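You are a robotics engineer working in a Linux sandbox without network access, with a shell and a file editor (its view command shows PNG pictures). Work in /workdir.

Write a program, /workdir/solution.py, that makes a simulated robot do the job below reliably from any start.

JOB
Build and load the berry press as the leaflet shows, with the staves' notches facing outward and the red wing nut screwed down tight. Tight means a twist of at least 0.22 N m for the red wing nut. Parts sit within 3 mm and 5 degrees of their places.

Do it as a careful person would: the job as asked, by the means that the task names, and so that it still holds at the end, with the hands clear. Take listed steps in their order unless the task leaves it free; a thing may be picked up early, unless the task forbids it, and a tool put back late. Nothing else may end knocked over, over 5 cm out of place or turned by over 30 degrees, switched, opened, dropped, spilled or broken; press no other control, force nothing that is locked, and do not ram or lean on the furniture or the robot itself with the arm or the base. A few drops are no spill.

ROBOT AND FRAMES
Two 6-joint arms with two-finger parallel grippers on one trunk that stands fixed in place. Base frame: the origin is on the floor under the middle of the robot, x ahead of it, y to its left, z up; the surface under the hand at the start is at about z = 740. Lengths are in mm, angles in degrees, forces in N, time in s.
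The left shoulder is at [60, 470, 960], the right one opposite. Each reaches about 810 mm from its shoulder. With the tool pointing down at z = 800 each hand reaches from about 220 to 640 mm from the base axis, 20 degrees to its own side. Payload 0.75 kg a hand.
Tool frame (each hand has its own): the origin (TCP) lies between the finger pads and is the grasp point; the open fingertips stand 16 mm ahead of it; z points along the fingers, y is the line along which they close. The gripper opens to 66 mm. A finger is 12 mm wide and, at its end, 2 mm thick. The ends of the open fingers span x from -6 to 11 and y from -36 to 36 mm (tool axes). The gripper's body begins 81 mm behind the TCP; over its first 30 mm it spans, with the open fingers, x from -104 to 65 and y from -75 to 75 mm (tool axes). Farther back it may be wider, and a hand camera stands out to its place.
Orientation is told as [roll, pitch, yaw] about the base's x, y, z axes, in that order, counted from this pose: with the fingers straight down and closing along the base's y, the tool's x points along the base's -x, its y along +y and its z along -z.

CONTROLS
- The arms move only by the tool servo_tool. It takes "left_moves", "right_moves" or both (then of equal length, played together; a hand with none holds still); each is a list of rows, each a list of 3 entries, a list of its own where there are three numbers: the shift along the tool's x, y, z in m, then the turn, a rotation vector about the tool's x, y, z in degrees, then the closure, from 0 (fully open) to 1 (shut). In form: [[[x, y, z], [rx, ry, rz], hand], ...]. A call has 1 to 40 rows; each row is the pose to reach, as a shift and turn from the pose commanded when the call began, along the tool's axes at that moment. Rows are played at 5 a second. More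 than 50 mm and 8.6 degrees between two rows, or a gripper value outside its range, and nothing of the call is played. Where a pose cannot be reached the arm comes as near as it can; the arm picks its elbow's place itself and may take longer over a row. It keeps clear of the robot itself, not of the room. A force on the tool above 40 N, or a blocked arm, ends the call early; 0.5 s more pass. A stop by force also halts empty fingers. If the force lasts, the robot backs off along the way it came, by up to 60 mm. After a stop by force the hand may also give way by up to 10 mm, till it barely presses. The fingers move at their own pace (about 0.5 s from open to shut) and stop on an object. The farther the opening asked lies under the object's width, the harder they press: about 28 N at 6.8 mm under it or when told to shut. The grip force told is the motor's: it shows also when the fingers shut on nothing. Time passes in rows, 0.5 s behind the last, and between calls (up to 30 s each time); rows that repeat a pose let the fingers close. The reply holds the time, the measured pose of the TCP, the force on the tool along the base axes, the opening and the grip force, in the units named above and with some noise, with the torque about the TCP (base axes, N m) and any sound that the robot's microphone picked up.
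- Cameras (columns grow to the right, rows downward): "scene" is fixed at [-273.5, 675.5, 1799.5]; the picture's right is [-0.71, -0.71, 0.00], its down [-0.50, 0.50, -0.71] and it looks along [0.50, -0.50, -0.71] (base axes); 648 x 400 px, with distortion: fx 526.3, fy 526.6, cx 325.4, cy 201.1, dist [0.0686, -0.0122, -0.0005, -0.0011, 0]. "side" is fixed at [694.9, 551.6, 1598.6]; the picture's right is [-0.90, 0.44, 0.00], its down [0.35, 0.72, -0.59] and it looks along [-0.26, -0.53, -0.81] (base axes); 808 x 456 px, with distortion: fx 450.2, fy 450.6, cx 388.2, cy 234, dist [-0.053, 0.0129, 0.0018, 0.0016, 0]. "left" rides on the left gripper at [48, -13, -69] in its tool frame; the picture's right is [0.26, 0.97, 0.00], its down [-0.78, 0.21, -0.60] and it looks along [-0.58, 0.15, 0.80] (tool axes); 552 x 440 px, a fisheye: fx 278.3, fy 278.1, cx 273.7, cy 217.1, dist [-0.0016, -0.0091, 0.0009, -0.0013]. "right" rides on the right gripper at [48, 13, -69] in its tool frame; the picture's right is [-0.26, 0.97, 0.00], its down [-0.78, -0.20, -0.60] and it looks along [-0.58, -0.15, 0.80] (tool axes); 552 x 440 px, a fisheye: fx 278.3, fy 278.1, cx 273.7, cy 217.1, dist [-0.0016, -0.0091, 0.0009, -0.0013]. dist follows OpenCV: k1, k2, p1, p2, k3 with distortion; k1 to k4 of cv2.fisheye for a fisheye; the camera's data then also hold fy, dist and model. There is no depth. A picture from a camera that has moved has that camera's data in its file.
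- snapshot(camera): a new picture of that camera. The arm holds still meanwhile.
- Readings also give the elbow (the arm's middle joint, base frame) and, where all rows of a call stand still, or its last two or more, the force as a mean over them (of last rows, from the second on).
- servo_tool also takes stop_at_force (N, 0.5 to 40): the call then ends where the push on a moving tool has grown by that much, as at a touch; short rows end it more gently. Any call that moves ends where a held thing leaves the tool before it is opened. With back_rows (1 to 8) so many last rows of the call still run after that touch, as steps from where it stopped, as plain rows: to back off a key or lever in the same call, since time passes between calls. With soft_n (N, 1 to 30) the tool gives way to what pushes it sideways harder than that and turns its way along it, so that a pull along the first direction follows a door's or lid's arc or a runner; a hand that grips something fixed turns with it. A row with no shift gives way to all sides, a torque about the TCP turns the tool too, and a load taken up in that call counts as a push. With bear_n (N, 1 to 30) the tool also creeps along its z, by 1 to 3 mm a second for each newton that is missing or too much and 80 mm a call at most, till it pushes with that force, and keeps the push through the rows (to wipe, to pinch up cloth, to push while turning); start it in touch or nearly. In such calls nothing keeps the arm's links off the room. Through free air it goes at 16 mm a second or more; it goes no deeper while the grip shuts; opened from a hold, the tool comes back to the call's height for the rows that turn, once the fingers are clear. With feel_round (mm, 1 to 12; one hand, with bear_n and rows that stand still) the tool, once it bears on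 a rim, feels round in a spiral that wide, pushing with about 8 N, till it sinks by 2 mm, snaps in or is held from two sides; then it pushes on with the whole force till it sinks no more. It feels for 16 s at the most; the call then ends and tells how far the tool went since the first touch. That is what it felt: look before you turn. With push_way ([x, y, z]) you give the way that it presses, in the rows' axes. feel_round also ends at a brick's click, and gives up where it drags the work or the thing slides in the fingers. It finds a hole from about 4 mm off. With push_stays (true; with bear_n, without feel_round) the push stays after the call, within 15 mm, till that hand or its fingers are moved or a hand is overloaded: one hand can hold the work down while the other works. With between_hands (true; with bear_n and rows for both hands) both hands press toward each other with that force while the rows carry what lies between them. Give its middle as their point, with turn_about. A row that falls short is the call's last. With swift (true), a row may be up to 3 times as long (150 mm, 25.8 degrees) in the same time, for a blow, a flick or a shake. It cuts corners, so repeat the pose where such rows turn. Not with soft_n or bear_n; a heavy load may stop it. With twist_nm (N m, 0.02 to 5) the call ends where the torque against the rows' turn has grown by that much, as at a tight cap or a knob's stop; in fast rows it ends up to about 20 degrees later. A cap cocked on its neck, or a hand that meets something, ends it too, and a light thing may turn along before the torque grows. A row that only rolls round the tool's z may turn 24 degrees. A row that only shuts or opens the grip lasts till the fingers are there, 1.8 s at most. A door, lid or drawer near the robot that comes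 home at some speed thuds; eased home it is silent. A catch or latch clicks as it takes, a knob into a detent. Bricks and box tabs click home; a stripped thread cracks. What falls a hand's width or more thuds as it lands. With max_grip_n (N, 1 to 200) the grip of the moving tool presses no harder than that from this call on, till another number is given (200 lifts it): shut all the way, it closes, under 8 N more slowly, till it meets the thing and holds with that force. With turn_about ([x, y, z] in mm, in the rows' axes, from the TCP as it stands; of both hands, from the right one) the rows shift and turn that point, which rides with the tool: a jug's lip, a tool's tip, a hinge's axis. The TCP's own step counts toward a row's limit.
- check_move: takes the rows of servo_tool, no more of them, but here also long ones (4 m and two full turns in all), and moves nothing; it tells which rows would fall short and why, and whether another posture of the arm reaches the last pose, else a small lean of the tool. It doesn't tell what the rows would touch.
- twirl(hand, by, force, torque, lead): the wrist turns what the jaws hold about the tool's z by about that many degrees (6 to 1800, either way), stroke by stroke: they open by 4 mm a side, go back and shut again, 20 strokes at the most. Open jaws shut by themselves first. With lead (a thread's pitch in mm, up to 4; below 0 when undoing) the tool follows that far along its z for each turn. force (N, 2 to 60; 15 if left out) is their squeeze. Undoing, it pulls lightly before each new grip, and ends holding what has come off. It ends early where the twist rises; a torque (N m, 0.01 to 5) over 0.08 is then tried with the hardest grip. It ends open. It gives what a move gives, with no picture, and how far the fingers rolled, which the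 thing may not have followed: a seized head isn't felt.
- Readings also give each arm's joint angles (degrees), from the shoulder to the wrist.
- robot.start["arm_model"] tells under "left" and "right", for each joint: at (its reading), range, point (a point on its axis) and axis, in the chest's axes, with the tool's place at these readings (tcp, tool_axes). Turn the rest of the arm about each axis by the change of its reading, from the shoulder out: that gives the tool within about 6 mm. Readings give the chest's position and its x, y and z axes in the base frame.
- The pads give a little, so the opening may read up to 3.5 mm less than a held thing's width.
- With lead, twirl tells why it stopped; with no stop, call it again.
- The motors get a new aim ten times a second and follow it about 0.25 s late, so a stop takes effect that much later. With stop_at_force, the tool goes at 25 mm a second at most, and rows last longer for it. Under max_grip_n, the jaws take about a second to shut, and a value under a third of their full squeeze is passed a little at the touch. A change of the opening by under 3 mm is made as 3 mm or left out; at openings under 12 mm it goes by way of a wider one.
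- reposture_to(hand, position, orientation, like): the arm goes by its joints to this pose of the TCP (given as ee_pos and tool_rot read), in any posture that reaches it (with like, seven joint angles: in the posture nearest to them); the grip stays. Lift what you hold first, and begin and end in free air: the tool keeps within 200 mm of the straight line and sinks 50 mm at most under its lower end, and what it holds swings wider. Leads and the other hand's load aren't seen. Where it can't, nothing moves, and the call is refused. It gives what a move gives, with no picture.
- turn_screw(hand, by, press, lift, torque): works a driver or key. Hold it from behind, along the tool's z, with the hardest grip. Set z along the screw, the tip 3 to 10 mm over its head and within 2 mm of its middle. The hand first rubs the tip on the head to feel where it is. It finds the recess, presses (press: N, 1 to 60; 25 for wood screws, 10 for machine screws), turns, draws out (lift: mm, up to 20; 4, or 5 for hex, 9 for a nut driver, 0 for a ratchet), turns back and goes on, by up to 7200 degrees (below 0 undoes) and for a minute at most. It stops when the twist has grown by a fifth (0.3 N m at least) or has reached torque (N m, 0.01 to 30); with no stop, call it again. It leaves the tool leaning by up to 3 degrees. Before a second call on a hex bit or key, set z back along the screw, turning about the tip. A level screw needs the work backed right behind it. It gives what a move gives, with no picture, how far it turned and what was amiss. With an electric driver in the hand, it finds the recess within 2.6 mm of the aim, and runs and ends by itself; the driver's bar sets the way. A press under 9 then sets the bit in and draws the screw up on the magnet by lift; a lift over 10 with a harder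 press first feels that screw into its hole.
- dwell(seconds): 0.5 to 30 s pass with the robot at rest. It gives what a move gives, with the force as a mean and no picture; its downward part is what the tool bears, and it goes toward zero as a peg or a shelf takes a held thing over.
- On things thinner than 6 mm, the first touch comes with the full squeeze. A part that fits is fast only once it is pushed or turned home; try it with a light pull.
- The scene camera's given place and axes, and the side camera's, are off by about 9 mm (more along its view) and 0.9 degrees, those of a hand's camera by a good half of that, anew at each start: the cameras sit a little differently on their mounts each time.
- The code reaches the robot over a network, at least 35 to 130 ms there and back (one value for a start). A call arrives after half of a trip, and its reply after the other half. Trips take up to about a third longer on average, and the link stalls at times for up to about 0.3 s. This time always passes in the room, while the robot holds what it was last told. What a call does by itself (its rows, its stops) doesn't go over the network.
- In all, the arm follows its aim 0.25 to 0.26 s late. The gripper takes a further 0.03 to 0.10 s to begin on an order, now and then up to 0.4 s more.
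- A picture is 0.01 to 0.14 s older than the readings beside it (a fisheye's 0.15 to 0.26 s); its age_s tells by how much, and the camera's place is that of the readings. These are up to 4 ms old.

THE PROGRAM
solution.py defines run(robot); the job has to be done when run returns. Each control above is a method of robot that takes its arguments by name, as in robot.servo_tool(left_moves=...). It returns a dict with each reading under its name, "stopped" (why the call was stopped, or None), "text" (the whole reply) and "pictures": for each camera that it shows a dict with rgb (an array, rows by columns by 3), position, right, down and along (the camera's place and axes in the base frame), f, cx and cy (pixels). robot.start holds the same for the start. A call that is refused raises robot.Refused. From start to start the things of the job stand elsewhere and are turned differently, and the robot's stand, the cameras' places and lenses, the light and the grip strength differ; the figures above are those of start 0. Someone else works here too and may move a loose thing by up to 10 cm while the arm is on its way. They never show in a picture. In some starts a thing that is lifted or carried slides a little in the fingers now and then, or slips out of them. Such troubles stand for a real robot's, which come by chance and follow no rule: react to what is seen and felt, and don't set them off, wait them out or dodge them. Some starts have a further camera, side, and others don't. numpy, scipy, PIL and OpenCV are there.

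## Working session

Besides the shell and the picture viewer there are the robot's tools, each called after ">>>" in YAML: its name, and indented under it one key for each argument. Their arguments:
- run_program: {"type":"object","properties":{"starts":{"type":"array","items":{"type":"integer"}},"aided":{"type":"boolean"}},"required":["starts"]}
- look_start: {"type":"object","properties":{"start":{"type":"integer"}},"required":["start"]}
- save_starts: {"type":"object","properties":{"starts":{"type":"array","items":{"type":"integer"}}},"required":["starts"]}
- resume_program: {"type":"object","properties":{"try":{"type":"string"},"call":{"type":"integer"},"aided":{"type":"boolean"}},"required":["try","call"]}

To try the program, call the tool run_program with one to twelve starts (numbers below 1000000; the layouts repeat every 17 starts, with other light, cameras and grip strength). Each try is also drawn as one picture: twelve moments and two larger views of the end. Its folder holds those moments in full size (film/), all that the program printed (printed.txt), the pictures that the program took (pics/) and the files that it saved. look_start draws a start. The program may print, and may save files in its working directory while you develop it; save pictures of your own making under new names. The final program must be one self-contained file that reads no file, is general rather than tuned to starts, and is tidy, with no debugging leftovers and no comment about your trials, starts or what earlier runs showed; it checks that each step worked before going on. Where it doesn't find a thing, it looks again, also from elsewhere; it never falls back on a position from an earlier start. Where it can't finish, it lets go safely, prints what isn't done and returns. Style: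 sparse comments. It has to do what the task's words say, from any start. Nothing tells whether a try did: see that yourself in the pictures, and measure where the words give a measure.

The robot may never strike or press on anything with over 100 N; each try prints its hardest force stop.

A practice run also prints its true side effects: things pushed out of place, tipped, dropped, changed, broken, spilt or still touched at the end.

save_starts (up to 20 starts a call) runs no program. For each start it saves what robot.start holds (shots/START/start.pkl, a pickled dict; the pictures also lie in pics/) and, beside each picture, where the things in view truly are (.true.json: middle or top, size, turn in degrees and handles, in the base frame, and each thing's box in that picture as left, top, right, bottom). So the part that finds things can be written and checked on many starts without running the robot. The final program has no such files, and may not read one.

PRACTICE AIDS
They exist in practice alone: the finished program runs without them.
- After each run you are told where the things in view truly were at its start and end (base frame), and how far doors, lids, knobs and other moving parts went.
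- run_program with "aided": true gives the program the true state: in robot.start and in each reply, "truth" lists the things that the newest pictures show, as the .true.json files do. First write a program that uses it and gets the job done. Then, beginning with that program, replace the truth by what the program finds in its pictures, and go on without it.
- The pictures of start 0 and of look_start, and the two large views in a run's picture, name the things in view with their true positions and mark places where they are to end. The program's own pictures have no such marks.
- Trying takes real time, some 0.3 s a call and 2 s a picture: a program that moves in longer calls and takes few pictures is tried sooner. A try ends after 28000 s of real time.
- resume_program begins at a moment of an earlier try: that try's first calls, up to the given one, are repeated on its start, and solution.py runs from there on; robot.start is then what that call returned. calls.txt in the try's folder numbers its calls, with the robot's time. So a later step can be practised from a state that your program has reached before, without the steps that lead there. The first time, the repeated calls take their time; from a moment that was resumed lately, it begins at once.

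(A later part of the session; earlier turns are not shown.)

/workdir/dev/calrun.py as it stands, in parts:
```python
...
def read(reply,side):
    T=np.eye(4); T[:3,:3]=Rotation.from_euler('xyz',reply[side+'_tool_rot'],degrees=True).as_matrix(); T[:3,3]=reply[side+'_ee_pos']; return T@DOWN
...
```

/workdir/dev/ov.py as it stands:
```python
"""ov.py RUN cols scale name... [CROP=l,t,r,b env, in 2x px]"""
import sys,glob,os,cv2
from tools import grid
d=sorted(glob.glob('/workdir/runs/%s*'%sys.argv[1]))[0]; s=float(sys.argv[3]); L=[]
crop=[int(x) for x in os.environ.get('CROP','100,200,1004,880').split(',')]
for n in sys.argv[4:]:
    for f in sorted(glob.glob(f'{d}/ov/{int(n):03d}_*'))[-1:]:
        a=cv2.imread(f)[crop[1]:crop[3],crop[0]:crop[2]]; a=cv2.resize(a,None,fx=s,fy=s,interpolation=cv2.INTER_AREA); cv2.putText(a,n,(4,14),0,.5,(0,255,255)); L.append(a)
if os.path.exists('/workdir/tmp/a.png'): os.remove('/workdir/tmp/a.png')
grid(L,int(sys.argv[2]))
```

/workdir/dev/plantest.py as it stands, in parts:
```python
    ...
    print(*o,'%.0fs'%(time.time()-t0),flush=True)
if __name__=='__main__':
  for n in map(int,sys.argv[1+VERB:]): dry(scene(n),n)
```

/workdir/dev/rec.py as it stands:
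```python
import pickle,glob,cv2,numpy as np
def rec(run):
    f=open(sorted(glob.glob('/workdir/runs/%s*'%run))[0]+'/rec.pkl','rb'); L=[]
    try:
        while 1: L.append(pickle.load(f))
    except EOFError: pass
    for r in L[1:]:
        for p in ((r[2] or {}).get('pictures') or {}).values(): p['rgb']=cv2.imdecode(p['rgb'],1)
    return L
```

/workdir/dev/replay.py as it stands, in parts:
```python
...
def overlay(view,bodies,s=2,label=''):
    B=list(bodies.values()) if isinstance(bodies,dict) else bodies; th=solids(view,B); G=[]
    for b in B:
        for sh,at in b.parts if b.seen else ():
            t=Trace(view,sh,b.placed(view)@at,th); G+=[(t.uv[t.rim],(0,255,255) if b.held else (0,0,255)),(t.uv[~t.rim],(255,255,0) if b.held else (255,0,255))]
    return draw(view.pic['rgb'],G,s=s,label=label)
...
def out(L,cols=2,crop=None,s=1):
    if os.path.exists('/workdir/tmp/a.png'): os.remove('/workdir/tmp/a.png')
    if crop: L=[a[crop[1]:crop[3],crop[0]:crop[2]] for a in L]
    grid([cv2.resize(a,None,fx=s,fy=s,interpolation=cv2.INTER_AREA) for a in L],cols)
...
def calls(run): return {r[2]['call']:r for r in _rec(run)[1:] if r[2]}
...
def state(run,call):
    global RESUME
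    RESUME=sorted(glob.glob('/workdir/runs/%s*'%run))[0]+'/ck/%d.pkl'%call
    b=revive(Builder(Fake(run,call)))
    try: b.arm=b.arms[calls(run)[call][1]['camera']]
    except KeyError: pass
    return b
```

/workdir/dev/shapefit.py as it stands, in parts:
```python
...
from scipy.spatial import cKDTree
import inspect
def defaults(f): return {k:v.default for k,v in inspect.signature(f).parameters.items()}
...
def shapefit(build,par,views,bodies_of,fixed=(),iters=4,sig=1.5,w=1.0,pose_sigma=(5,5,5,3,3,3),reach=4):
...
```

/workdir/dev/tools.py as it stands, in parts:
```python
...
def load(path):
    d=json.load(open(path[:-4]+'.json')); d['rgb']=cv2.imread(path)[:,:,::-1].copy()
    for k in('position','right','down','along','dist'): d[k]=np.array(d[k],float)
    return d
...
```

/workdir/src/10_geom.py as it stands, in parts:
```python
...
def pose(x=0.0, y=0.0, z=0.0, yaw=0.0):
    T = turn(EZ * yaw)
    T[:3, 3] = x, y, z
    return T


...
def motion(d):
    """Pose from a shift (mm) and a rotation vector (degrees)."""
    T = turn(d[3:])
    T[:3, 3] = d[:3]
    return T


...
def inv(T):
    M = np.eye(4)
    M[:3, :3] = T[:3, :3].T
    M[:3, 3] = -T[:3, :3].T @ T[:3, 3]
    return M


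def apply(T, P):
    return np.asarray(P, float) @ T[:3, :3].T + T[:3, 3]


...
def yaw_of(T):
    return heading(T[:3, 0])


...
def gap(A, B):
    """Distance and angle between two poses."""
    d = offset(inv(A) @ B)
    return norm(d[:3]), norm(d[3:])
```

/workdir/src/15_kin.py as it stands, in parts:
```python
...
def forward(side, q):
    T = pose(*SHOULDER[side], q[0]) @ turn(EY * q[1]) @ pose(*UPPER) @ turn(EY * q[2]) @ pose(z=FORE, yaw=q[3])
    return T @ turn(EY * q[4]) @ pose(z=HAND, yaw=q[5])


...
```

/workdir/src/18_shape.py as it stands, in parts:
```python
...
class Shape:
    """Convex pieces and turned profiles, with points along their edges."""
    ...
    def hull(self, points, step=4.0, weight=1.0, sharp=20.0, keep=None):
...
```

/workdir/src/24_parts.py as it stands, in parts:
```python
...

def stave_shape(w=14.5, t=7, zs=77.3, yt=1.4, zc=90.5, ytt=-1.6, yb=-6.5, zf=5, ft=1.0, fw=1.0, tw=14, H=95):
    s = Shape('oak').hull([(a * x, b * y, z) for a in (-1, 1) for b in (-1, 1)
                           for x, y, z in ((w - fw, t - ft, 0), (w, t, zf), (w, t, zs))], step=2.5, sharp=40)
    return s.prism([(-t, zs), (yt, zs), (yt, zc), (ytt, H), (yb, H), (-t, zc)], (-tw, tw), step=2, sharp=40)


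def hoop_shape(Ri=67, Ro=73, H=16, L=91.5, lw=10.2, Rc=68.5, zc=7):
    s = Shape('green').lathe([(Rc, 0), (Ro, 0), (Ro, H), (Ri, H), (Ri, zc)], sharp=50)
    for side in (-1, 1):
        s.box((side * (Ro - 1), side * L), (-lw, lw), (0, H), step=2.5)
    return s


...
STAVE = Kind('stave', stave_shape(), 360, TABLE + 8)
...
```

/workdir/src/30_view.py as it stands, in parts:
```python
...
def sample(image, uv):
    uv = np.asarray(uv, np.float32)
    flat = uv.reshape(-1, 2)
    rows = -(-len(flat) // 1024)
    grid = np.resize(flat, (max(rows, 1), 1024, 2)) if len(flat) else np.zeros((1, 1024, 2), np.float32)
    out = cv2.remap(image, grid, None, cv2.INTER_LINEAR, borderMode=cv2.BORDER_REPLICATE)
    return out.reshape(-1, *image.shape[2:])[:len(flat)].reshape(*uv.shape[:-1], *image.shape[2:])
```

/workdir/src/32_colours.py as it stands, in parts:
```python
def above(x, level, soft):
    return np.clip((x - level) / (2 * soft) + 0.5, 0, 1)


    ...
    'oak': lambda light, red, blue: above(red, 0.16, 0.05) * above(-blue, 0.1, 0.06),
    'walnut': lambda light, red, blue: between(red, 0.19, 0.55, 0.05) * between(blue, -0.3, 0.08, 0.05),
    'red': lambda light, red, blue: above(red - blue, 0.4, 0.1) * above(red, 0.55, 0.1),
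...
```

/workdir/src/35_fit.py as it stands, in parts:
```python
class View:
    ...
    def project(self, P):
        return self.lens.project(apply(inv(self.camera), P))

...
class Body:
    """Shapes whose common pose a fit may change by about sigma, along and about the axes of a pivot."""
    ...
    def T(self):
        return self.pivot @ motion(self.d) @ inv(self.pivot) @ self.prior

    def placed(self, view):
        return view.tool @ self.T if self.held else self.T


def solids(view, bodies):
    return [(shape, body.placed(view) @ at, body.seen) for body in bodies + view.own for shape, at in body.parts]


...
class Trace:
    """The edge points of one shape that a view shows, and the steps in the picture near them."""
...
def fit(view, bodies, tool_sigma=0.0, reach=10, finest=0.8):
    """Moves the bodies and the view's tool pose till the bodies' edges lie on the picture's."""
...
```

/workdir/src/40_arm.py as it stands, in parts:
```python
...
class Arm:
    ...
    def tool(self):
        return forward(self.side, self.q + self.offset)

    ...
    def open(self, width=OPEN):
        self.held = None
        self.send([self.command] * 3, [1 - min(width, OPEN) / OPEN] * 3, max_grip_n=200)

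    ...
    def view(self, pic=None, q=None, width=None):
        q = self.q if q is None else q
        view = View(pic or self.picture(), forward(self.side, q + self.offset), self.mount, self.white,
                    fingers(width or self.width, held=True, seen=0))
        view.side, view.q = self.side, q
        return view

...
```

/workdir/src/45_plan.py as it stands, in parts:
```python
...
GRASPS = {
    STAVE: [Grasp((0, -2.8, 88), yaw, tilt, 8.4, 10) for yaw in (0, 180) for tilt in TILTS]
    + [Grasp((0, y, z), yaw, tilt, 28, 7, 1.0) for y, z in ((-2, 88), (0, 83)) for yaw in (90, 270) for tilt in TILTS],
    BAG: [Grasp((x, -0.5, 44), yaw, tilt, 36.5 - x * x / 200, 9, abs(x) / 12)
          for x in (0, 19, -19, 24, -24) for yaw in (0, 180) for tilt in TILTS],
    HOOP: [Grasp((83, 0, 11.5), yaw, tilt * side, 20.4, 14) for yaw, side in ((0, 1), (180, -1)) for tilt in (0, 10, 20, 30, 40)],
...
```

View /workdir/tmp/a.png

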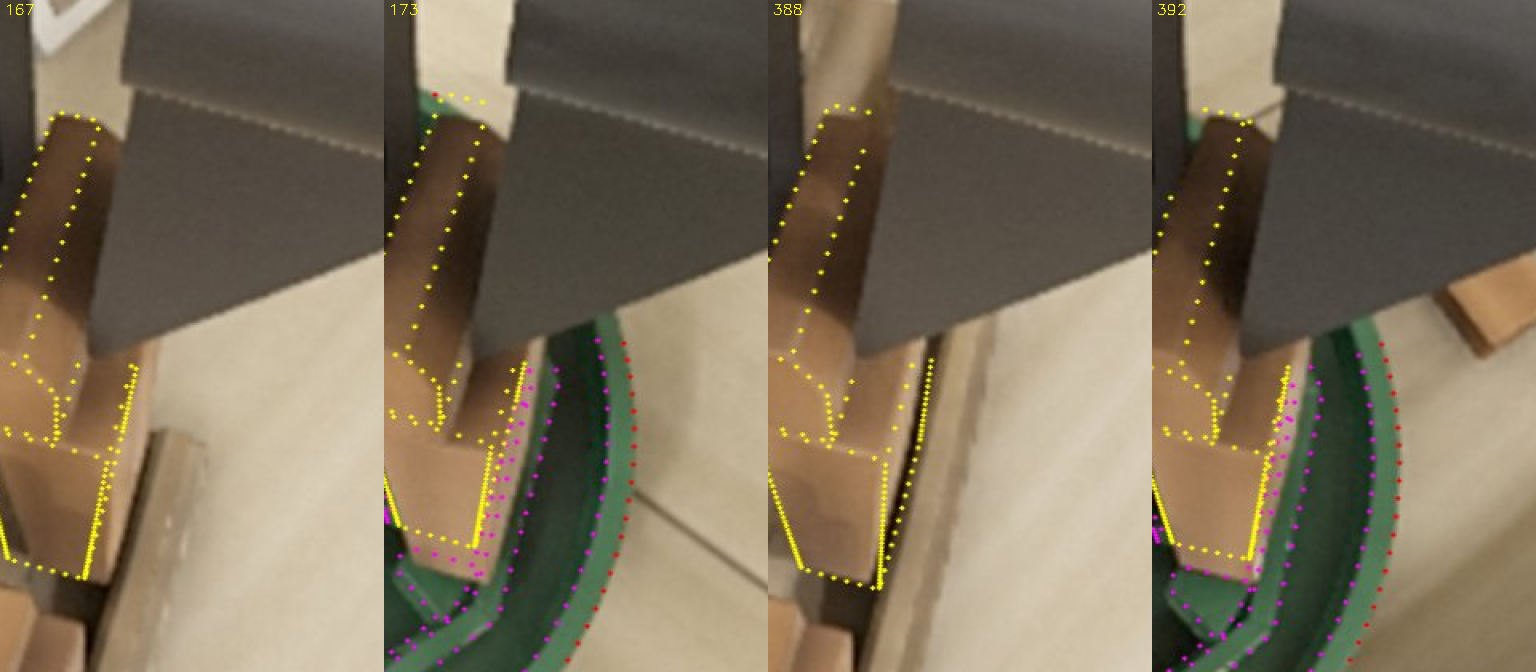

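```bash
cd /workdir/dev; python3 - <<'E'
from replay import *
print([t for t in json.load(open('/workdir/shots/0/pics/000_scene.true.json'))['things'] if 'stave' in t['name']][0])
L=[]
for c,cr in ((173,(225,150,355,380)),(374,(225,150,355,380)),(198,(60,220,330,440))):
    p=calls('015')[c][2]['pictures']['left']['rgb'][::-1,::-1,::-1]
    a=(255*(p[cr[1]:cr[3],cr[0]:cr[2]]/255.)**.6).astype(np.uint8); L.append(cv2.resize(a,None,fx=3.2,fy=3.2,interpolation=cv2.INTER_CUBIC))
out([np.hstack([np.pad(a,((0,740-a.shape[0]),(0,0),(0,0))) for a in L])],1)
E
```

```text
{'name': 'oak stave', 'centre': [458.0, 373.0, 795.0], 'size': [29.0, 14.0, 95.0], 'yaw': -63.0, 'tilt': 0, 'foot_top_z': [748.0, 843.0], 'box': [187, 268, 205, 303]}
```

View /workdir/tmp/a.png

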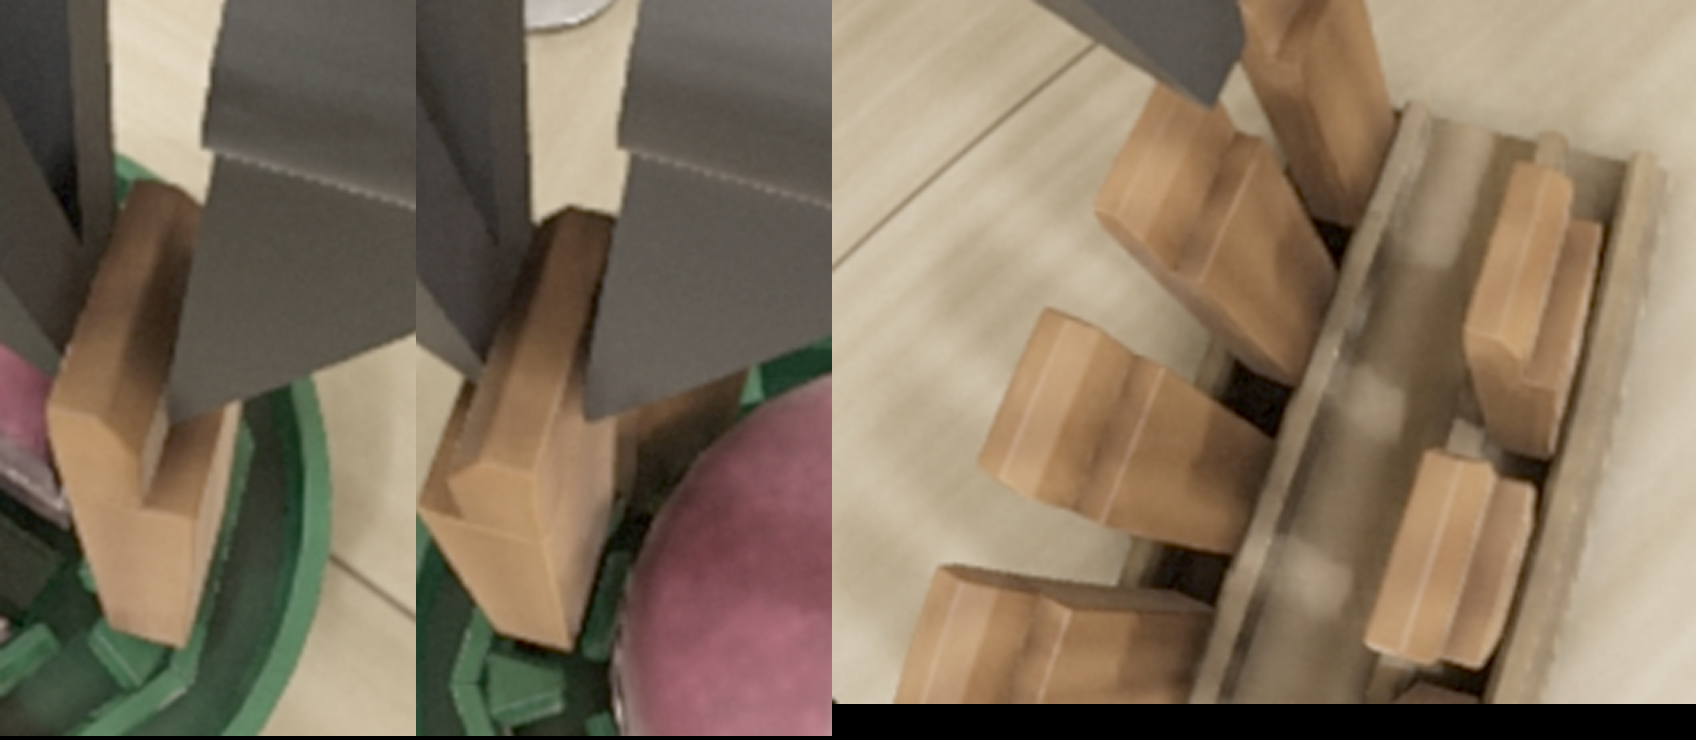

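```bash
cd /workdir/dev; sed -n 20,70p shapefit.py; ../lg 015 'aim' | awk '{print $1}' | tr -d '[' | tr '\n' ' '
```

```text
                t=Trace(v,sh,T,things)
                if len(t.P)<3: continue
                t.search(v,4); r,tot,grad=t.pull(v,t.P,w); tr=t.weight*tot/(tot+.08)*np.minimum(1,.25+tot)/4
                P=apply(inv(T),t.P); Tn=E[cKDTree(E[:,:3]).query(P)[1],3:6]
                cols=[]
                for A in alts:
                    E2=A[ip][0].outline(eye); d,i=cKDTree(E2[:,:3]).query(P)
                    D=E2[i,:3]-P; D-=Tn*(D*Tn).sum(1)[:,None]; D[np.linalg.norm(D,axis=1)>.05]=0
                    cols.append(((D@T[:3,:3].T)*grad).sum(1)/.01)
                Js.append(np.c_[np.array(cols).T,grad,np.radians(np.cross(t.P-v.tool[:3,3],grad))]); rs.append(r); ws.append(tr)
            J,r,tr=np.vstack(Js),np.concatenate(rs),np.concatenate(ws); k=len(names)
            A=J.T@(J*tr[:,None]); A[k:,k:]+=np.diag(np.maximum(np.broadcast_to(pose_sigma,6),1e-3)**-2.); y=J.T@(tr*r)
            K=A[:k,k:]@np.linalg.inv(A[k:,k:]); H+=A[:k,:k]-K@A[k:,:k]; g+=y[:k]-K@y[k:]; sc.append(np.mean([b.score for b in Bs]))
        d=np.linalg.solve(H,g)
        for n,x in zip(names,d): par[n]+=x
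    sd=np.sqrt(np.diag(np.linalg.inv(H)))
    print('scores',np.round(sc,2)); print(', '.join(f'{n}={par[n]:.1f}({s:.1f})' for n,s in zip(names,sd)))
    return par
def traces(v,bodies):
    th=solids(v,bodies); return [Trace(v,s,b.placed(v)@at,th) for b in bodies if b.seen for s,at in b.parts]
def overlay(v,bodies,**kw):
    G=[]
    for t in traces(v,bodies): G+=[(t.uv[t.rim],(0,0,255)),(t.uv[~t.rim],(255,0,255))]
    return draw(v.pic["rgb"],G,**kw)
def rawview(f):
    pic=load(f); return View(pic,camera_pose(pic),np.eye(4))
def autocrop(v,bodies,m=15):
    uv=np.vstack([t.uv for t in traces(v,bodies)]); lo=np.maximum(uv.min(0)-m,0).astype(int); hi=(uv.max(0)+m).astype(int); return (*lo,*hi)
def toolpose(r,side):
    T=np.eye(4); T[:3,:3]=Rotation.from_euler('xyz',r[side+'_tool_rot'],degrees=True).as_matrix()@np.diag([-1,1,-1]); T[:3,3]=r[side+'_ee_pos']; return T
NOM={'left':motion(np.array([47.7,-12.55,-69.1,-31.169,-23.951,72.437])),'right':motion(np.array([47.4,12.55,-69.85,-25.687,-33.353,100.797]))}
def mount_of(files,side):
    pics=[load(f) for f in files]; pic=dict(pics[0],rgb=np.max([p['rgb'] for p in pics],0))
    v=View(pic,np.eye(4),NOM[side]); B=fingers(65.9); fit(v,B,(3,3,3,.4,.4,.4),reach=30); print(side,offset(v.tool),[b.score for b in B])
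    return v.camera
_M={}
def view0(f,w=65.9):
    side='left' if 'left' in f else 'right'
    if side not in _M: _M[side]=mount_of(sorted(glob.glob(f'../runs/006_start0/pics/*{side}.png'))[::3],side)
    pic=load(f); return View(pic,camera_pose(pic)@inv(NOM[side]),_M[side],own=fingers(w,held=True,seen=0))
def delta(T,T0):
    P=pose(*T0[:3,3]); return offset(inv(P)@T@inv(T0)@P)
63 71 79 98 104 109 116 122 129 134 140 144 149 169 173 177 183 187 190 214 221 227 231 235 239 245 252 258 276 283 290 293 297 300 304 311 315 370 374 390 392 408 414 418 425 427 447 451 457 460 464 470 477 483 487 493 514 520 528 546 550 569 576 581 586 
```

```bash
cd /workdir/dev; cat > st1.py <<'E'
from replay import *
import shapefit as sf
def stave2(w=14.5, wi=14.5, t=7, zs=77.3, yt=1.4, zc=90.5, zi=90.5, ytt=-1.6, yb=-6.5, zf=5, ft=1.0, fw=1.0, tw=14, twt=13.5, H=95, yi=-7):
    s = Shape('oak').hull([(a * (x - dx), b * (t - dy), z) for a in (-1, 1) for b, x in ((-1, wi), (1, w))
                           for dx, dy, z in ((fw, ft, 0), (0, 0, zf), (0, 0, zs))], step=2, sharp=40)
    return s.hull([(a*x,y,z) for a in (-1,1) for x,y,z in [(tw,yi, zs), (tw,yt, zs), (tw,yt, zc), (twt,ytt, H), (twt,yb, H), (tw,yi, zc)]], step=2, sharp=40)
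def seek(view,body,steps):
    things=solids(view,[body]); shape=body.parts[0][0]; T=body.placed(view)
    t=Trace(view,shape,T,things); P=apply(inv(view.tool@body.pivot),t.P[t.rim]); n=t.normal[t.rim]; w=t.weight[t.rim]
    mask=cv2.GaussianBlur(view.mask(shape.colour),(0,0),1)
    D=np.array(list(product(*steps)),float); Rm=Rotation.from_rotvec(D[:,3:],degrees=True).as_matrix()
    uv=view.project(apply(view.tool@body.pivot,P@Rm.transpose(0,2,1)+D[:,None,:3]))
    sc=(sample(mask,uv-2*n)-sample(mask,uv+2*n))@w/w.sum()
    body.d=D[sc.argmax()]; return sc.max()
if __name__=='__main__':
  V=[];B=[];L=[]
  for c in (173,190,221,283,304,374,392,414,427,451,483,520,528,550,576,586):
    b=state('015',c); arm=b.arm; v=arm.view(); g=min(GRASPS[STAVE],key=lambda g:gap(inv(g.T),arm.grip)[1])
    body=Body(STAVE.parts,inv(g.T),1,held=True,pivot=pose(4,0,8))
    s=seek(v,body,[np.arange(-4,4.1,1),[-.7,0,.7],np.arange(-3,3.1,1),np.arange(-3,3.1,1),np.arange(-5,5.1,1),[0]])
    print(c,GRASPS[STAVE].index(g),round(s,2),body.d)
    v.tool=np.eye(4); V.append(v); B.append([body.T])
  pickle.dump(B,open('/tmp/B.pkl','wb'))
  for k in (0,5,7,9,12,15): L.append(overlay(V[k],[Body(STAVE.parts,B[k][0])],s=3))
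  out(L,6,(700,450,1040,1140),.85)
E
python3 st1.py
```

```text
173 9 0.51 [-1.   0.7  2.  -2.  -5.   0. ]
190 9 0.58 [-1.   0.7  2.  -2.  -4.   0. ]
221 9 0.61 [-2.   0.7  3.  -2.  -1.   0. ]
283 9 0.58 [-1.   0.7  3.  -2.  -5.   0. ]
304 9 0.52 [-2.   0.7  3.  -2.  -5.   0. ]
374 0 0.47 [ 4.  0. -1.  2. -1.  0.]
392 9 0.55 [-1.   0.7  2.  -2.  -1.   0. ]
414 0 0.37 [ 1.  -0.7  1.  -3.  -4.   0. ]
427 0 0.36 [ 0.  0.  2. -2. -2.  0.]
451 9 0.51 [-2.   0.7 -1.  -2.  -5.   0. ]
483 9 0.54 [-2.   0.7 -2.  -2.  -4.   0. ]
520 0 0.43 [-1.  -0.7  3.  -3.  -4.   0. ]
528 0 0.44 [-1.  -0.7  3.  -3.  -4.   0. ]
550 9 0.52 [-1.   0.7  0.  -1.  -1.   0. ]
576 11 0.45 [ 0.   0.7  3.  -1.  -5.   0. ]
586 11 0.45 [ 0.   0.7  3.  -1.  -5.   0. ]
```

View /workdir/tmp/a.png

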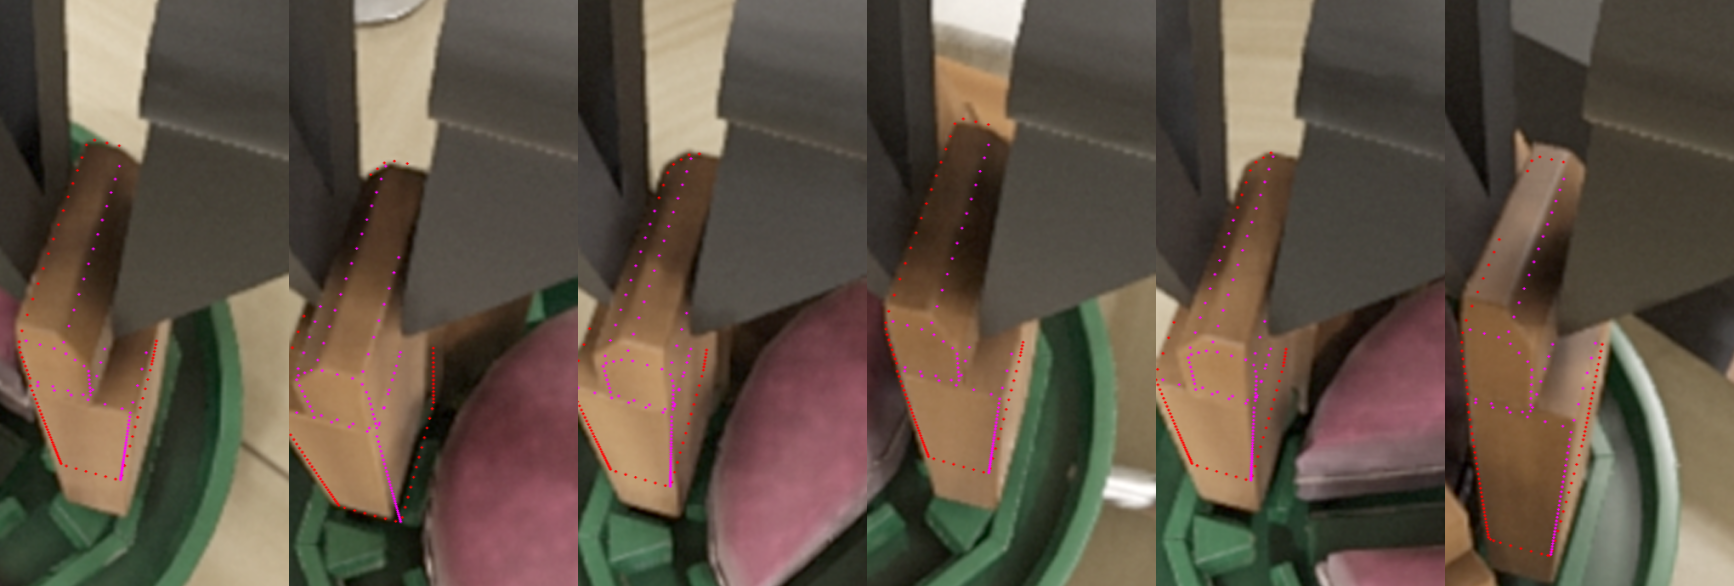

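```bash
cd /workdir/dev; python3 - <<'E'
from replay import *
L=[]
for c in (173,374,414,586,198):
    b=state('015',c); v=b.arm.view()
    f=lambda m:cv2.cvtColor((np.clip(m,0,1)*255).astype(np.uint8)[::-1,::-1],cv2.COLOR_GRAY2BGR)
    cr=lambda a:a[140:390,(225 if c!=198 else 130):(365 if c!=198 else 330)]
    L.append(np.vstack([cr(f(v.mask('oak'))),cr(f(v.tones[...,1]*1.5+.3)),cr(f(-v.tones[...,2]*2+.3))]))
out([np.hstack(L)],1,s=1.3)
E
```

```text
(no output)
```

View /workdir/tmp/a.png

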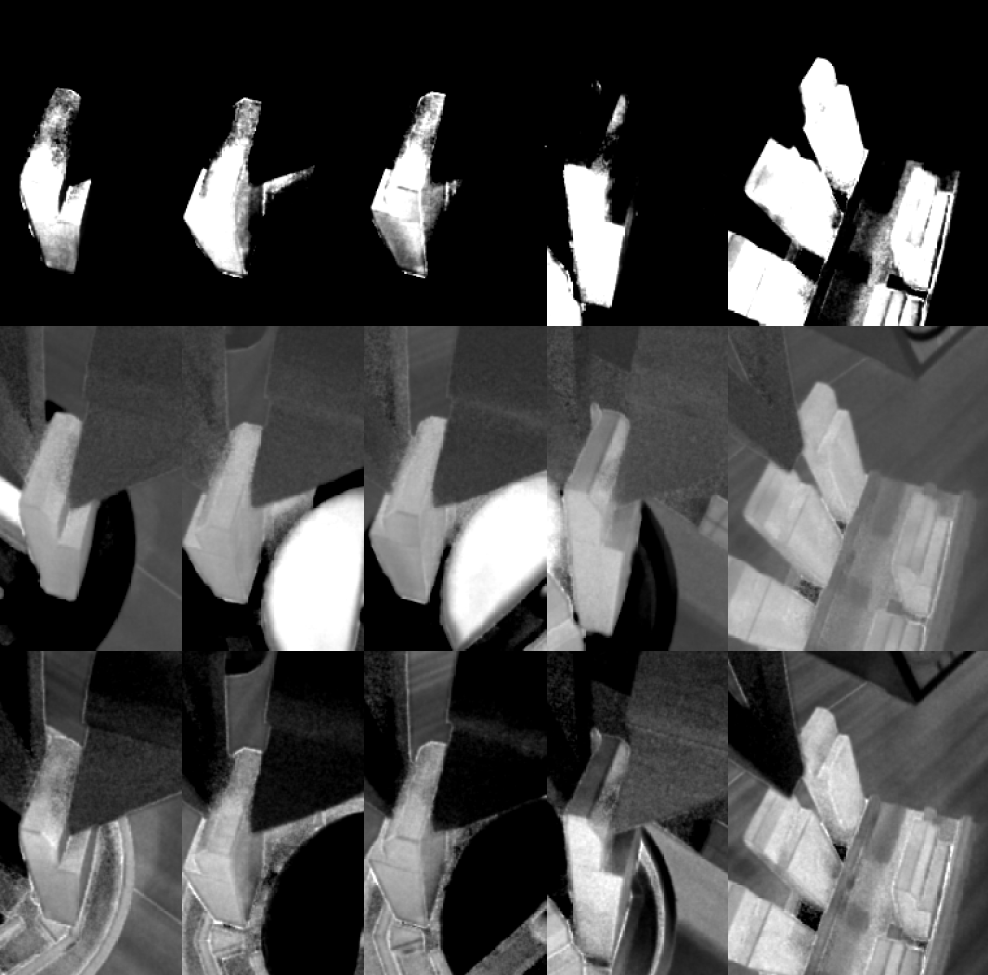

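```bash
cd /workdir; python3 - <<'E'
p='src/32_colours.py'; s=open(p).read()
s=s.replace("    'walnut':","    'tan': lambda light, red, blue: above(red, 0.05, 0.08) * (1 - above(red + blue, 0.42, 0.08)),\n    'walnut':"); open(p,'w').write(s)
E
cd dev; sed -i "s/v=arm.view(); g=min/v=arm.view(); v.masks['oak']=v.mask('tan'); g=min/" st1.py; cat >> st1.py <<'E'
  par=sf.defaults(stave2)
  for k in range(2):
    S=stave2(**par)
    for v,b in zip(V,B): x=Body(S,b[0]); fit(v,[x],(1,1,1,1,1,1),reach=5); b[0]=inv(v.tool)@b[0]; v.tool=np.eye(4)
    par=sf.shapefit(stave2,par,V,B,fixed=('w','t','H'),pose_sigma=(2,1,2,2,3,2),reach=3)
  L=[overlay(V[k],[Body(stave2(**par),B[k][0])],s=3) for k in (0,5,7,9,12,15)]
  out(L,6,(700,450,1040,1140),.85)
E
python3 st1.py
```

```text
173 9 0.66 [0.  0.7 1.  0.  0.  0. ]
190 9 0.68 [ 0.   0.7  1.   0.  -1.   0. ]
221 9 0.67 [-1.   0.7  1.   0.   0.   0. ]
283 9 0.69 [ 0.   0.7  1.   0.  -1.   0. ]
304 9 0.7 [ 0.  0. -1.  0.  0.  0.]
374 0 0.67 [ 4.   0.7  0.   1.  -1.   0. ]
392 9 0.65 [0.  0.7 1.  0.  0.  0. ]
414 0 0.7 [0.  0.7 2.  1.  2.  0. ]
427 0 0.69 [0.  0.7 2.  1.  2.  0. ]
451 9 0.62 [-1.   0.7 -3.   0.   0.   0. ]
483 9 0.63 [-2.   0.7 -3.   0.   1.   0. ]
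520 0 0.73 [-1.  0.  3.  0.  1.  0.]
528 0 0.65 [-2.   0.7  3.   1.   2.   0. ]
550 9 0.54 [-1.   0.7 -1.   1.   1.   0. ]
576 11 0.58 [ 1.   0.7 -2.   1.  -1.   0. ]
586 11 0.59 [ 1.   0.7 -2.   1.  -1.   0. ]Traceback (most recent call last):
  File "/workdir/dev/st1.py", line 30, in <module>
    par=sf.shapefit(stave2,par,V,B,fixed=('w','t','H'),pose_sigma=(2,1,2,2,3,2),reach=3)
  File "/workdir/dev/shapefit.py", line 15, in shapefit
    fit(v,Bs,pose_sigma,reach=reach); things=solids(v,Bs)
    ~~~^^^^^^^^^^^^^^^^^^^^^^^^^^^^^
  File "/workdir/src/35_fit.py", line 125, in fit
    things, traces = solids(view, bodies), []
                     ~~~~~~^^^^^^^^^^^^^^
  File "/workdir/src/35_fit.py", line 63, in solids
    return [(shape, body.placed(view) @ at, body.seen) for body in bodies + view.own for shape, at in body.parts]
                                                                                                      ^^^^^^^^^^
TypeError: 'Shape' object is not iterable
```

View /workdir/tmp/a.png

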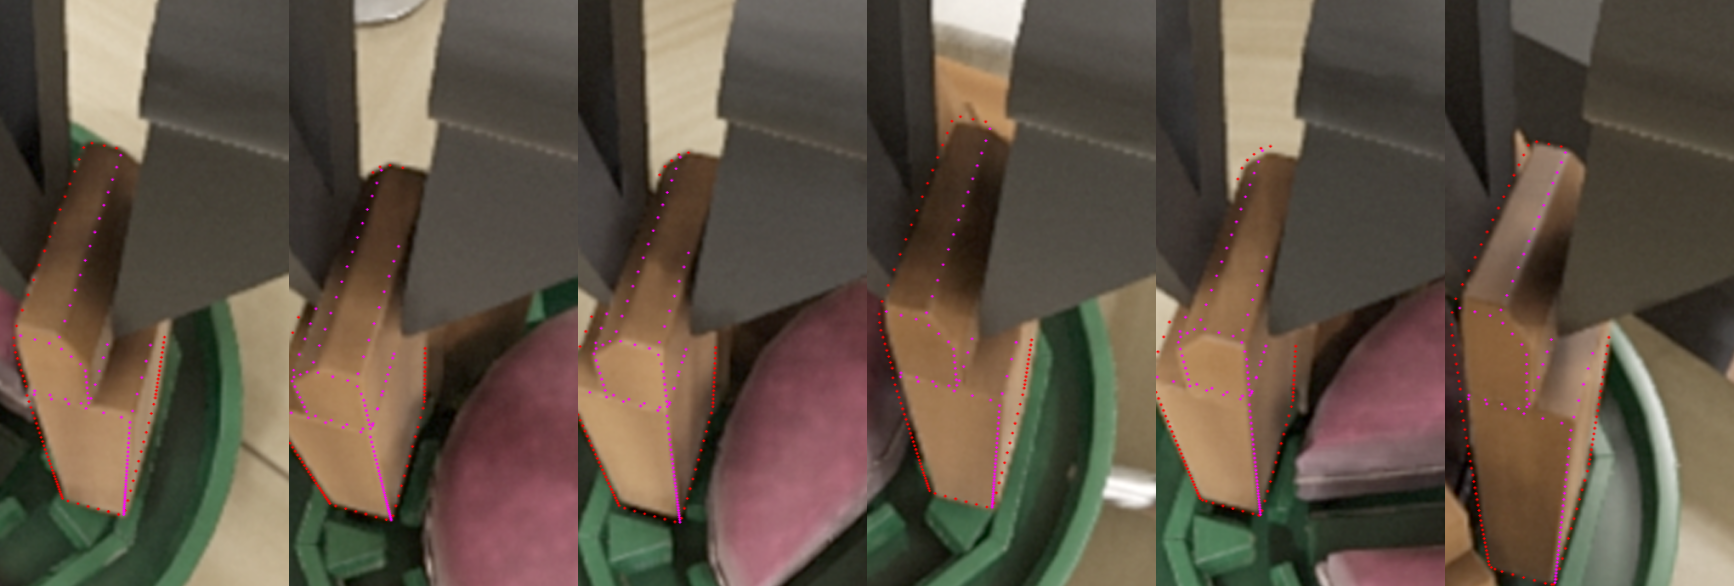

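```bash
cd /workdir/dev; python3 - <<'E'
s=open('shapefit.py').read(); a=s.index('import inspect'); b=s.index('def traces')
open('sfit.py','w').write(s[a:b])
s=open('st1.py').read().replace("import shapefit as sf","exec(open('sfit.py').read())").replace('sf.','')
s=s.replace("v.tool=np.eye(4); V.append","v.tool=np.eye(4); v.own=[Body(f.parts,f.T,seen=0,held=True) for f in v.own]; V.append")
a=s.index("  for k in range(2):"); b=s.index("  L=[overlay(V[k],[Body(stave2")
s=s[:a]+"""  for k in range(2):
    for v,b in zip(V,B): x=Body(stave2(**par),b[0],(1,1,1,1,1,1),held=True); fit(v,[x],0,reach=5); b[0]=x.T
    par=shapefit(stave2,par,V,B,fixed=('w','t','H'),pose_sigma=(2,1,2,2,3,2),reach=3)
"""+s[b:]
open('st1.py','w').write(s)
E
python3 st1.py | tail -4
```

```text
scores [0.7 0.7 0.7 0.8 0.8 0.7 0.7 0.8 0.8 0.8 0.8 0.7 0.7 0.7 0.8 0.8]
wi=14.5(0.2), zs=77.5(0.3), yt=1.6(0.1), zc=90.2(0.5), zi=90.5(1.5), ytt=-1.8(0.1), yb=-6.8(0.1), zf=5.3(1.2), ft=1.0(1.3), fw=1.0(0.3), tw=14.4(0.1), twt=13.3(0.1), yi=-7.0(0.1)
scores [0.7 0.7 0.8 0.8 0.8 0.7 0.7 0.8 0.8 0.8 0.7 0.7 0.7 0.7 0.8 0.8]
wi=14.5(0.2), zs=77.6(0.3), yt=1.6(0.1), zc=90.0(0.5), zi=90.5(1.5), ytt=-1.8(0.1), yb=-6.8(0.1), zf=5.5(1.2), ft=1.0(1.3), fw=1.0(0.3), tw=14.4(0.1), twt=13.3(0.1), yi=-7.0(0.1)
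```

View /workdir/tmp/a.png

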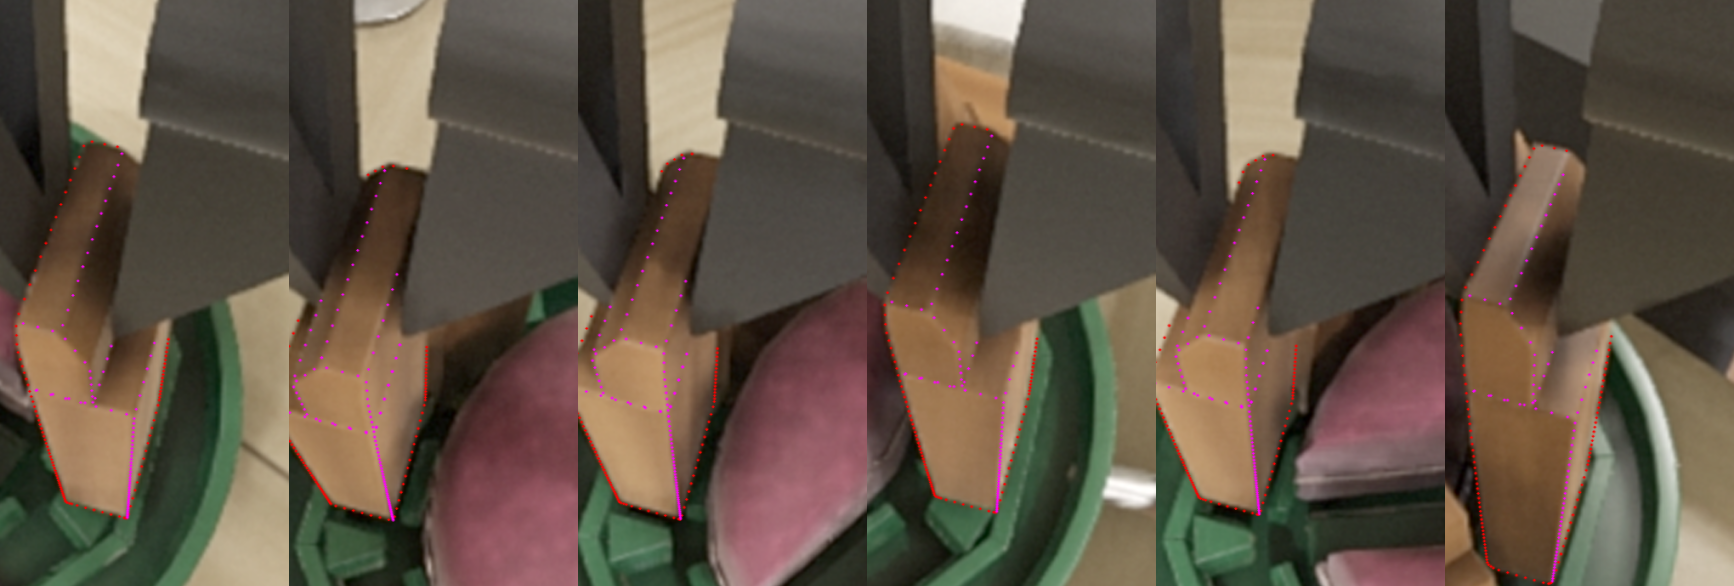

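```bash
cd /workdir; python3 - <<'E'
p='src/24_parts.py'; s=open(p).read()
a=s.index("def stave_shape"); b=s.index("def hoop_shape")
s=s[:a]+'''def stave_shape():
    trunk = [(a * x, b * y, z) for a in (-1, 1) for b in (-1, 1) for x, y, z in ((13.6, 6.2, 0), (14.5, 7, 5), (14.5, 7, 77.6))]
    tenon = [(14.5, -7, 77.6), (14.5, 1.6, 77.6), (14.5, 1.6, 90), (13.3, -1.8, 95), (13.3, -6.8, 95), (14.5, -7, 90)]
    s = Shape('oak').hull(trunk, step=2, sharp=40)
    return s.hull([(a * x, y, z) for a in (-1, 1) for x, y, z in tenon], step=2, sharp=40)


'''+s[b:]; open(p,'w').write(s)
E
./lg 015 'sight|gripped|STOP|lifted .2' | tail -n +5 | cut -c1-110; cd dev; CROP=150,300,850,880 python3 ov.py 015 3 0.7 323 335 357 267 594 603
```

```text
[159 236] sight stave score 0.66 merit 0.39 [0 0.4 0 0.2 0.3 0.8] [0 -0.3 0.4 -0.1 0.1 -0.1]
[165 246] gripped 7.60 8.40 28.10 [0.9 0.8 0.5 0.1 0 0.2]
[198 295] sight stave score 0.69 merit 0.37 [0.4 1 0 1.2 -0.1 -1.3] [0.7 -0.4 1.9 -0.2 -0.6 0]
[210 311] gripped 7.60 8.40 27.80 [0.7 0.4 -2.2 0.5 -0.2 0.3]
[267 387] sight stave score 0.69 merit 0.33 [0.5 1.3 0 1.2 0 -1.5] [1.4 -0.3 2.2 -0.3 -0.7 -0.1]
[272 395] gripped 7.60 8.40 27.60 [0.3 0.5 1.4 0.2 -0.2 0.1]
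[323 462] sight stave score 0.55 merit 0.24 [1.3 0.8 0 0.1 1 -0.3] [3.2 0.9 9.4 -0.6 0.5 0]
[330 472] gripped 13.00 8.40 28.20 [-0.6 -0.9 -0.6 -0.2 -0.1 0.3]
[335 480] sight stave score 0.51 merit 0.35 [1.1 -0.2 0 0.8 0.1 0] [2.1 0.7 11.1 0 -1.2 0.1]
[339 487] gripped 13.00 8.40 28.20 [0 0.8 0.2 0.4 0 0.3]
[344 495] sight stave score 0.56 merit 0.24 [-1.1 -0.6 0 -1.1 0.1 0] [2.9 1.1 9.4 -0.4 -0.1 0.1]
[352 506] gripped 13.30 8.40 28.00 [1.8 0 -0.3 0 -0.2 0.1]
[357 515] sight stave score 0.57 merit 0.47 [0.2 -0.3 0 1.2 0.5 -0.2] [1.4 0.5 11.8 0.2 -1.2 0.2]
[365 526] gripped 7.60 8.40 27.60 [1.7 0.6 6.5 -0.2 -0.7 0]
[382 557] sight stave score 0.67 merit 0.31 [0.4 0.7 0 0.1 -0.1 -0.2] [2.6 1.8 2.6 -0.2 -0.4 -0.2]
[386 564] gripped 7.60 8.40 27.40 [-1.2 -0.8 0.8 0 -0.2 0]
[400 590] sight stave score 0.53 merit 0.22 [0.1 0.4 0 -0.1 -0.1 0.3] [4.7 1.8 3.4 -0.2 0.1 -0.5]
[404 597] gripped 7.60 8.40 28.20 [-0.6 0 0 0.1 0 0]
[435 642] sight stave score 0.70 merit 0.38 [0.1 1 0 0.2 -0.1 0] [4 2.4 1.8 -0.1 -0.4 -0.1]
[443 652] gripped 7.60 8.40 28.40 [0.8 0.9 -2.3 -0.1 -0.1 -0.1]
[502 728] sight stave score 0.49 merit 0.17 [0.2 0.8 0 -0.4 0 0.6] [3.4 1.3 3.6 -0.1 0.5 -0.1]
[510 741] gripped 7.60 8.40 28.20 [0.9 -0.9 1.7 0 0.3 -0.1]
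[536 778] sight stave score 0.78 merit 0.55 [0 0.6 0 0.3 -0.2 0.2] [2.9 0.2 3.1 -0.1 -0.3 -0.1]
[542 786] gripped 7.60 8.40 28.10 [0.6 -0.4 -1.2 -0.2 0 0.2]
[558 812] sight stave score 0.79 merit 0.65 [0.2 0.3 0 0 -0.1 1.3] [2.5 -0.1 3.5 -0.1 -0.1 -0.1]
[565 823] gripped 7.60 8.40 28.30 [-0.1 0.7 -0.2 0 -0.4 0.5]
[594 861] sight hoop score 0.73 merit 0.48 [0.6 2 0 0 0 -0.1] [0.9 -0.1 2.9 0.5 0.2 0]
[601 871] gripped 21.60 20.40 27.80 [-1.1 0.8 -0.5 0.4 0.1 -0.3]
[604 877] STOPPED stopped in row 16 (left hand): the force on the tool passed its limit at 46 N (the readings 
```

View /workdir/tmp/a.png

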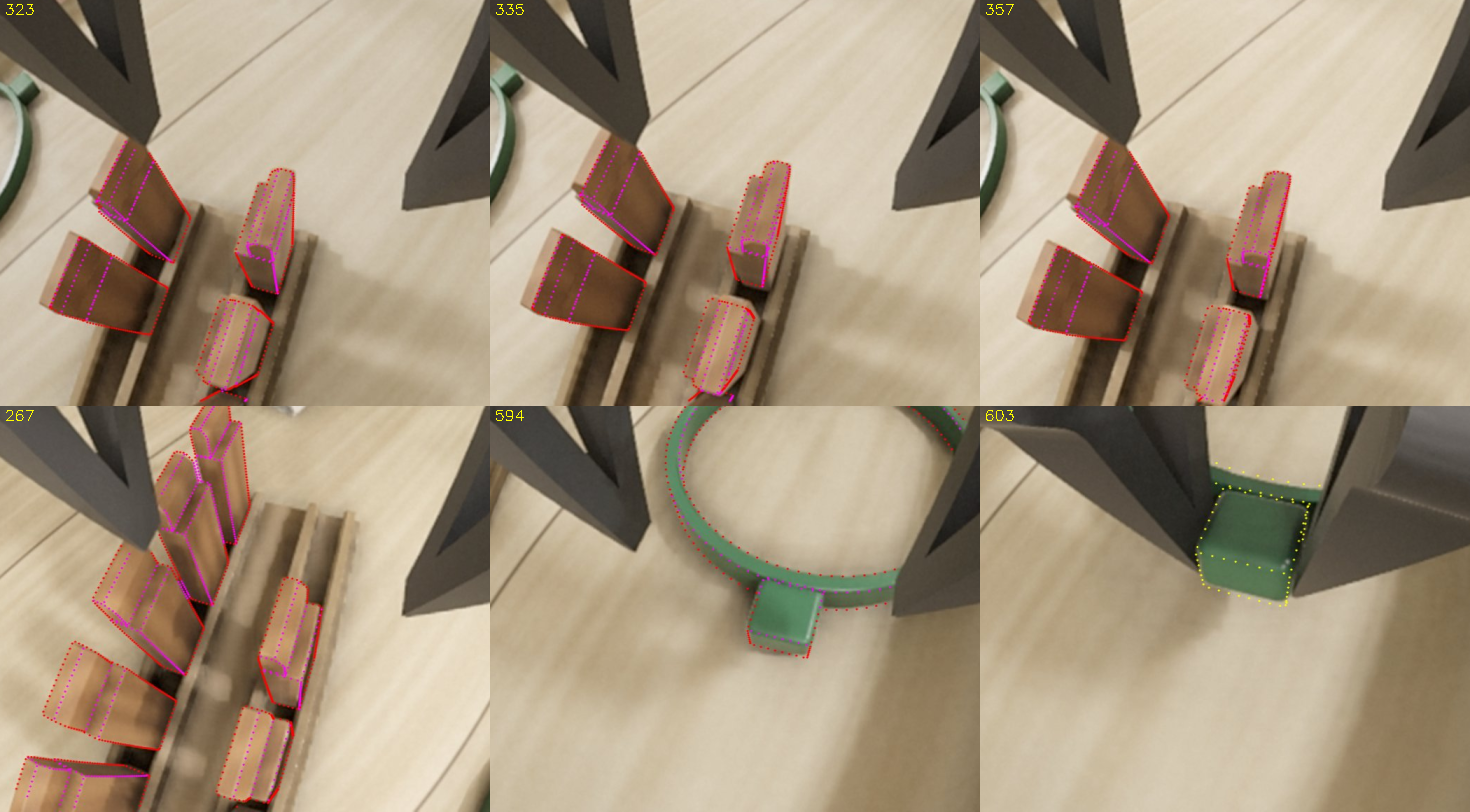

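```bash
cd /workdir/dev; ls ../runs/015_start0/film | tr '\n' ' '; python3 - <<'E'
from replay import *
b=state('015',603); arm=b.arm
n,kw,o=calls('015')[604]; C=forward('left',arm.command)
for r in kw['left_moves']: T=C@motion(np.r_[np.array(r[0])*1000,r[1]]); print(T[:3,3].round(),round(yaw_of(T)),end=' | ')
print(o['left_ee_pos'],o['left_force'])
a=cv2.imread(glob.glob('../runs/015_start0/ov/603*')[0]); a=cv2.resize(a,None,fx=.5,fy=.5)
f=cv2.imread('../runs/015_start0/film.png'); print(f.shape); h=f.shape[0]
out([a,cv2.resize(f[int(h*.6):],None,fx=.75,fy=.75)],2)
E
```

```text
00_32s.png 01_58s.png 02_100s.png 03_125s.png 04_159s.png 05_222s.png 06_281s.png 07_387s.png 08_479s.png 09_594s.png 10_816s.png 11_877s.png [292. 346. 821.] 98 | [290. 346. 855.] 98 | [289. 346. 889.] 98 | [288. 346. 923.] 98 | [286. 346. 957.] 97 | [285. 347. 991.] 97 | [ 292.  331. 1002.] 97 | [ 306.  300. 1007.] 97 | [ 316.  268. 1009.] 97 | [ 323.  235. 1009.] 96 | [ 326.  201. 1007.] 96 | [ 325.  167. 1003.] 96 | [322. 146. 988.] 96 | [322. 147. 954.] 96 | [322. 147. 920.] 96 | [322. 147. 920.] 96 | [322. 147. 920.] 96 | [326.2, 141.6, 989.5] [-2.9, 2.2, -1.0]
(1000, 1280, 3)
```

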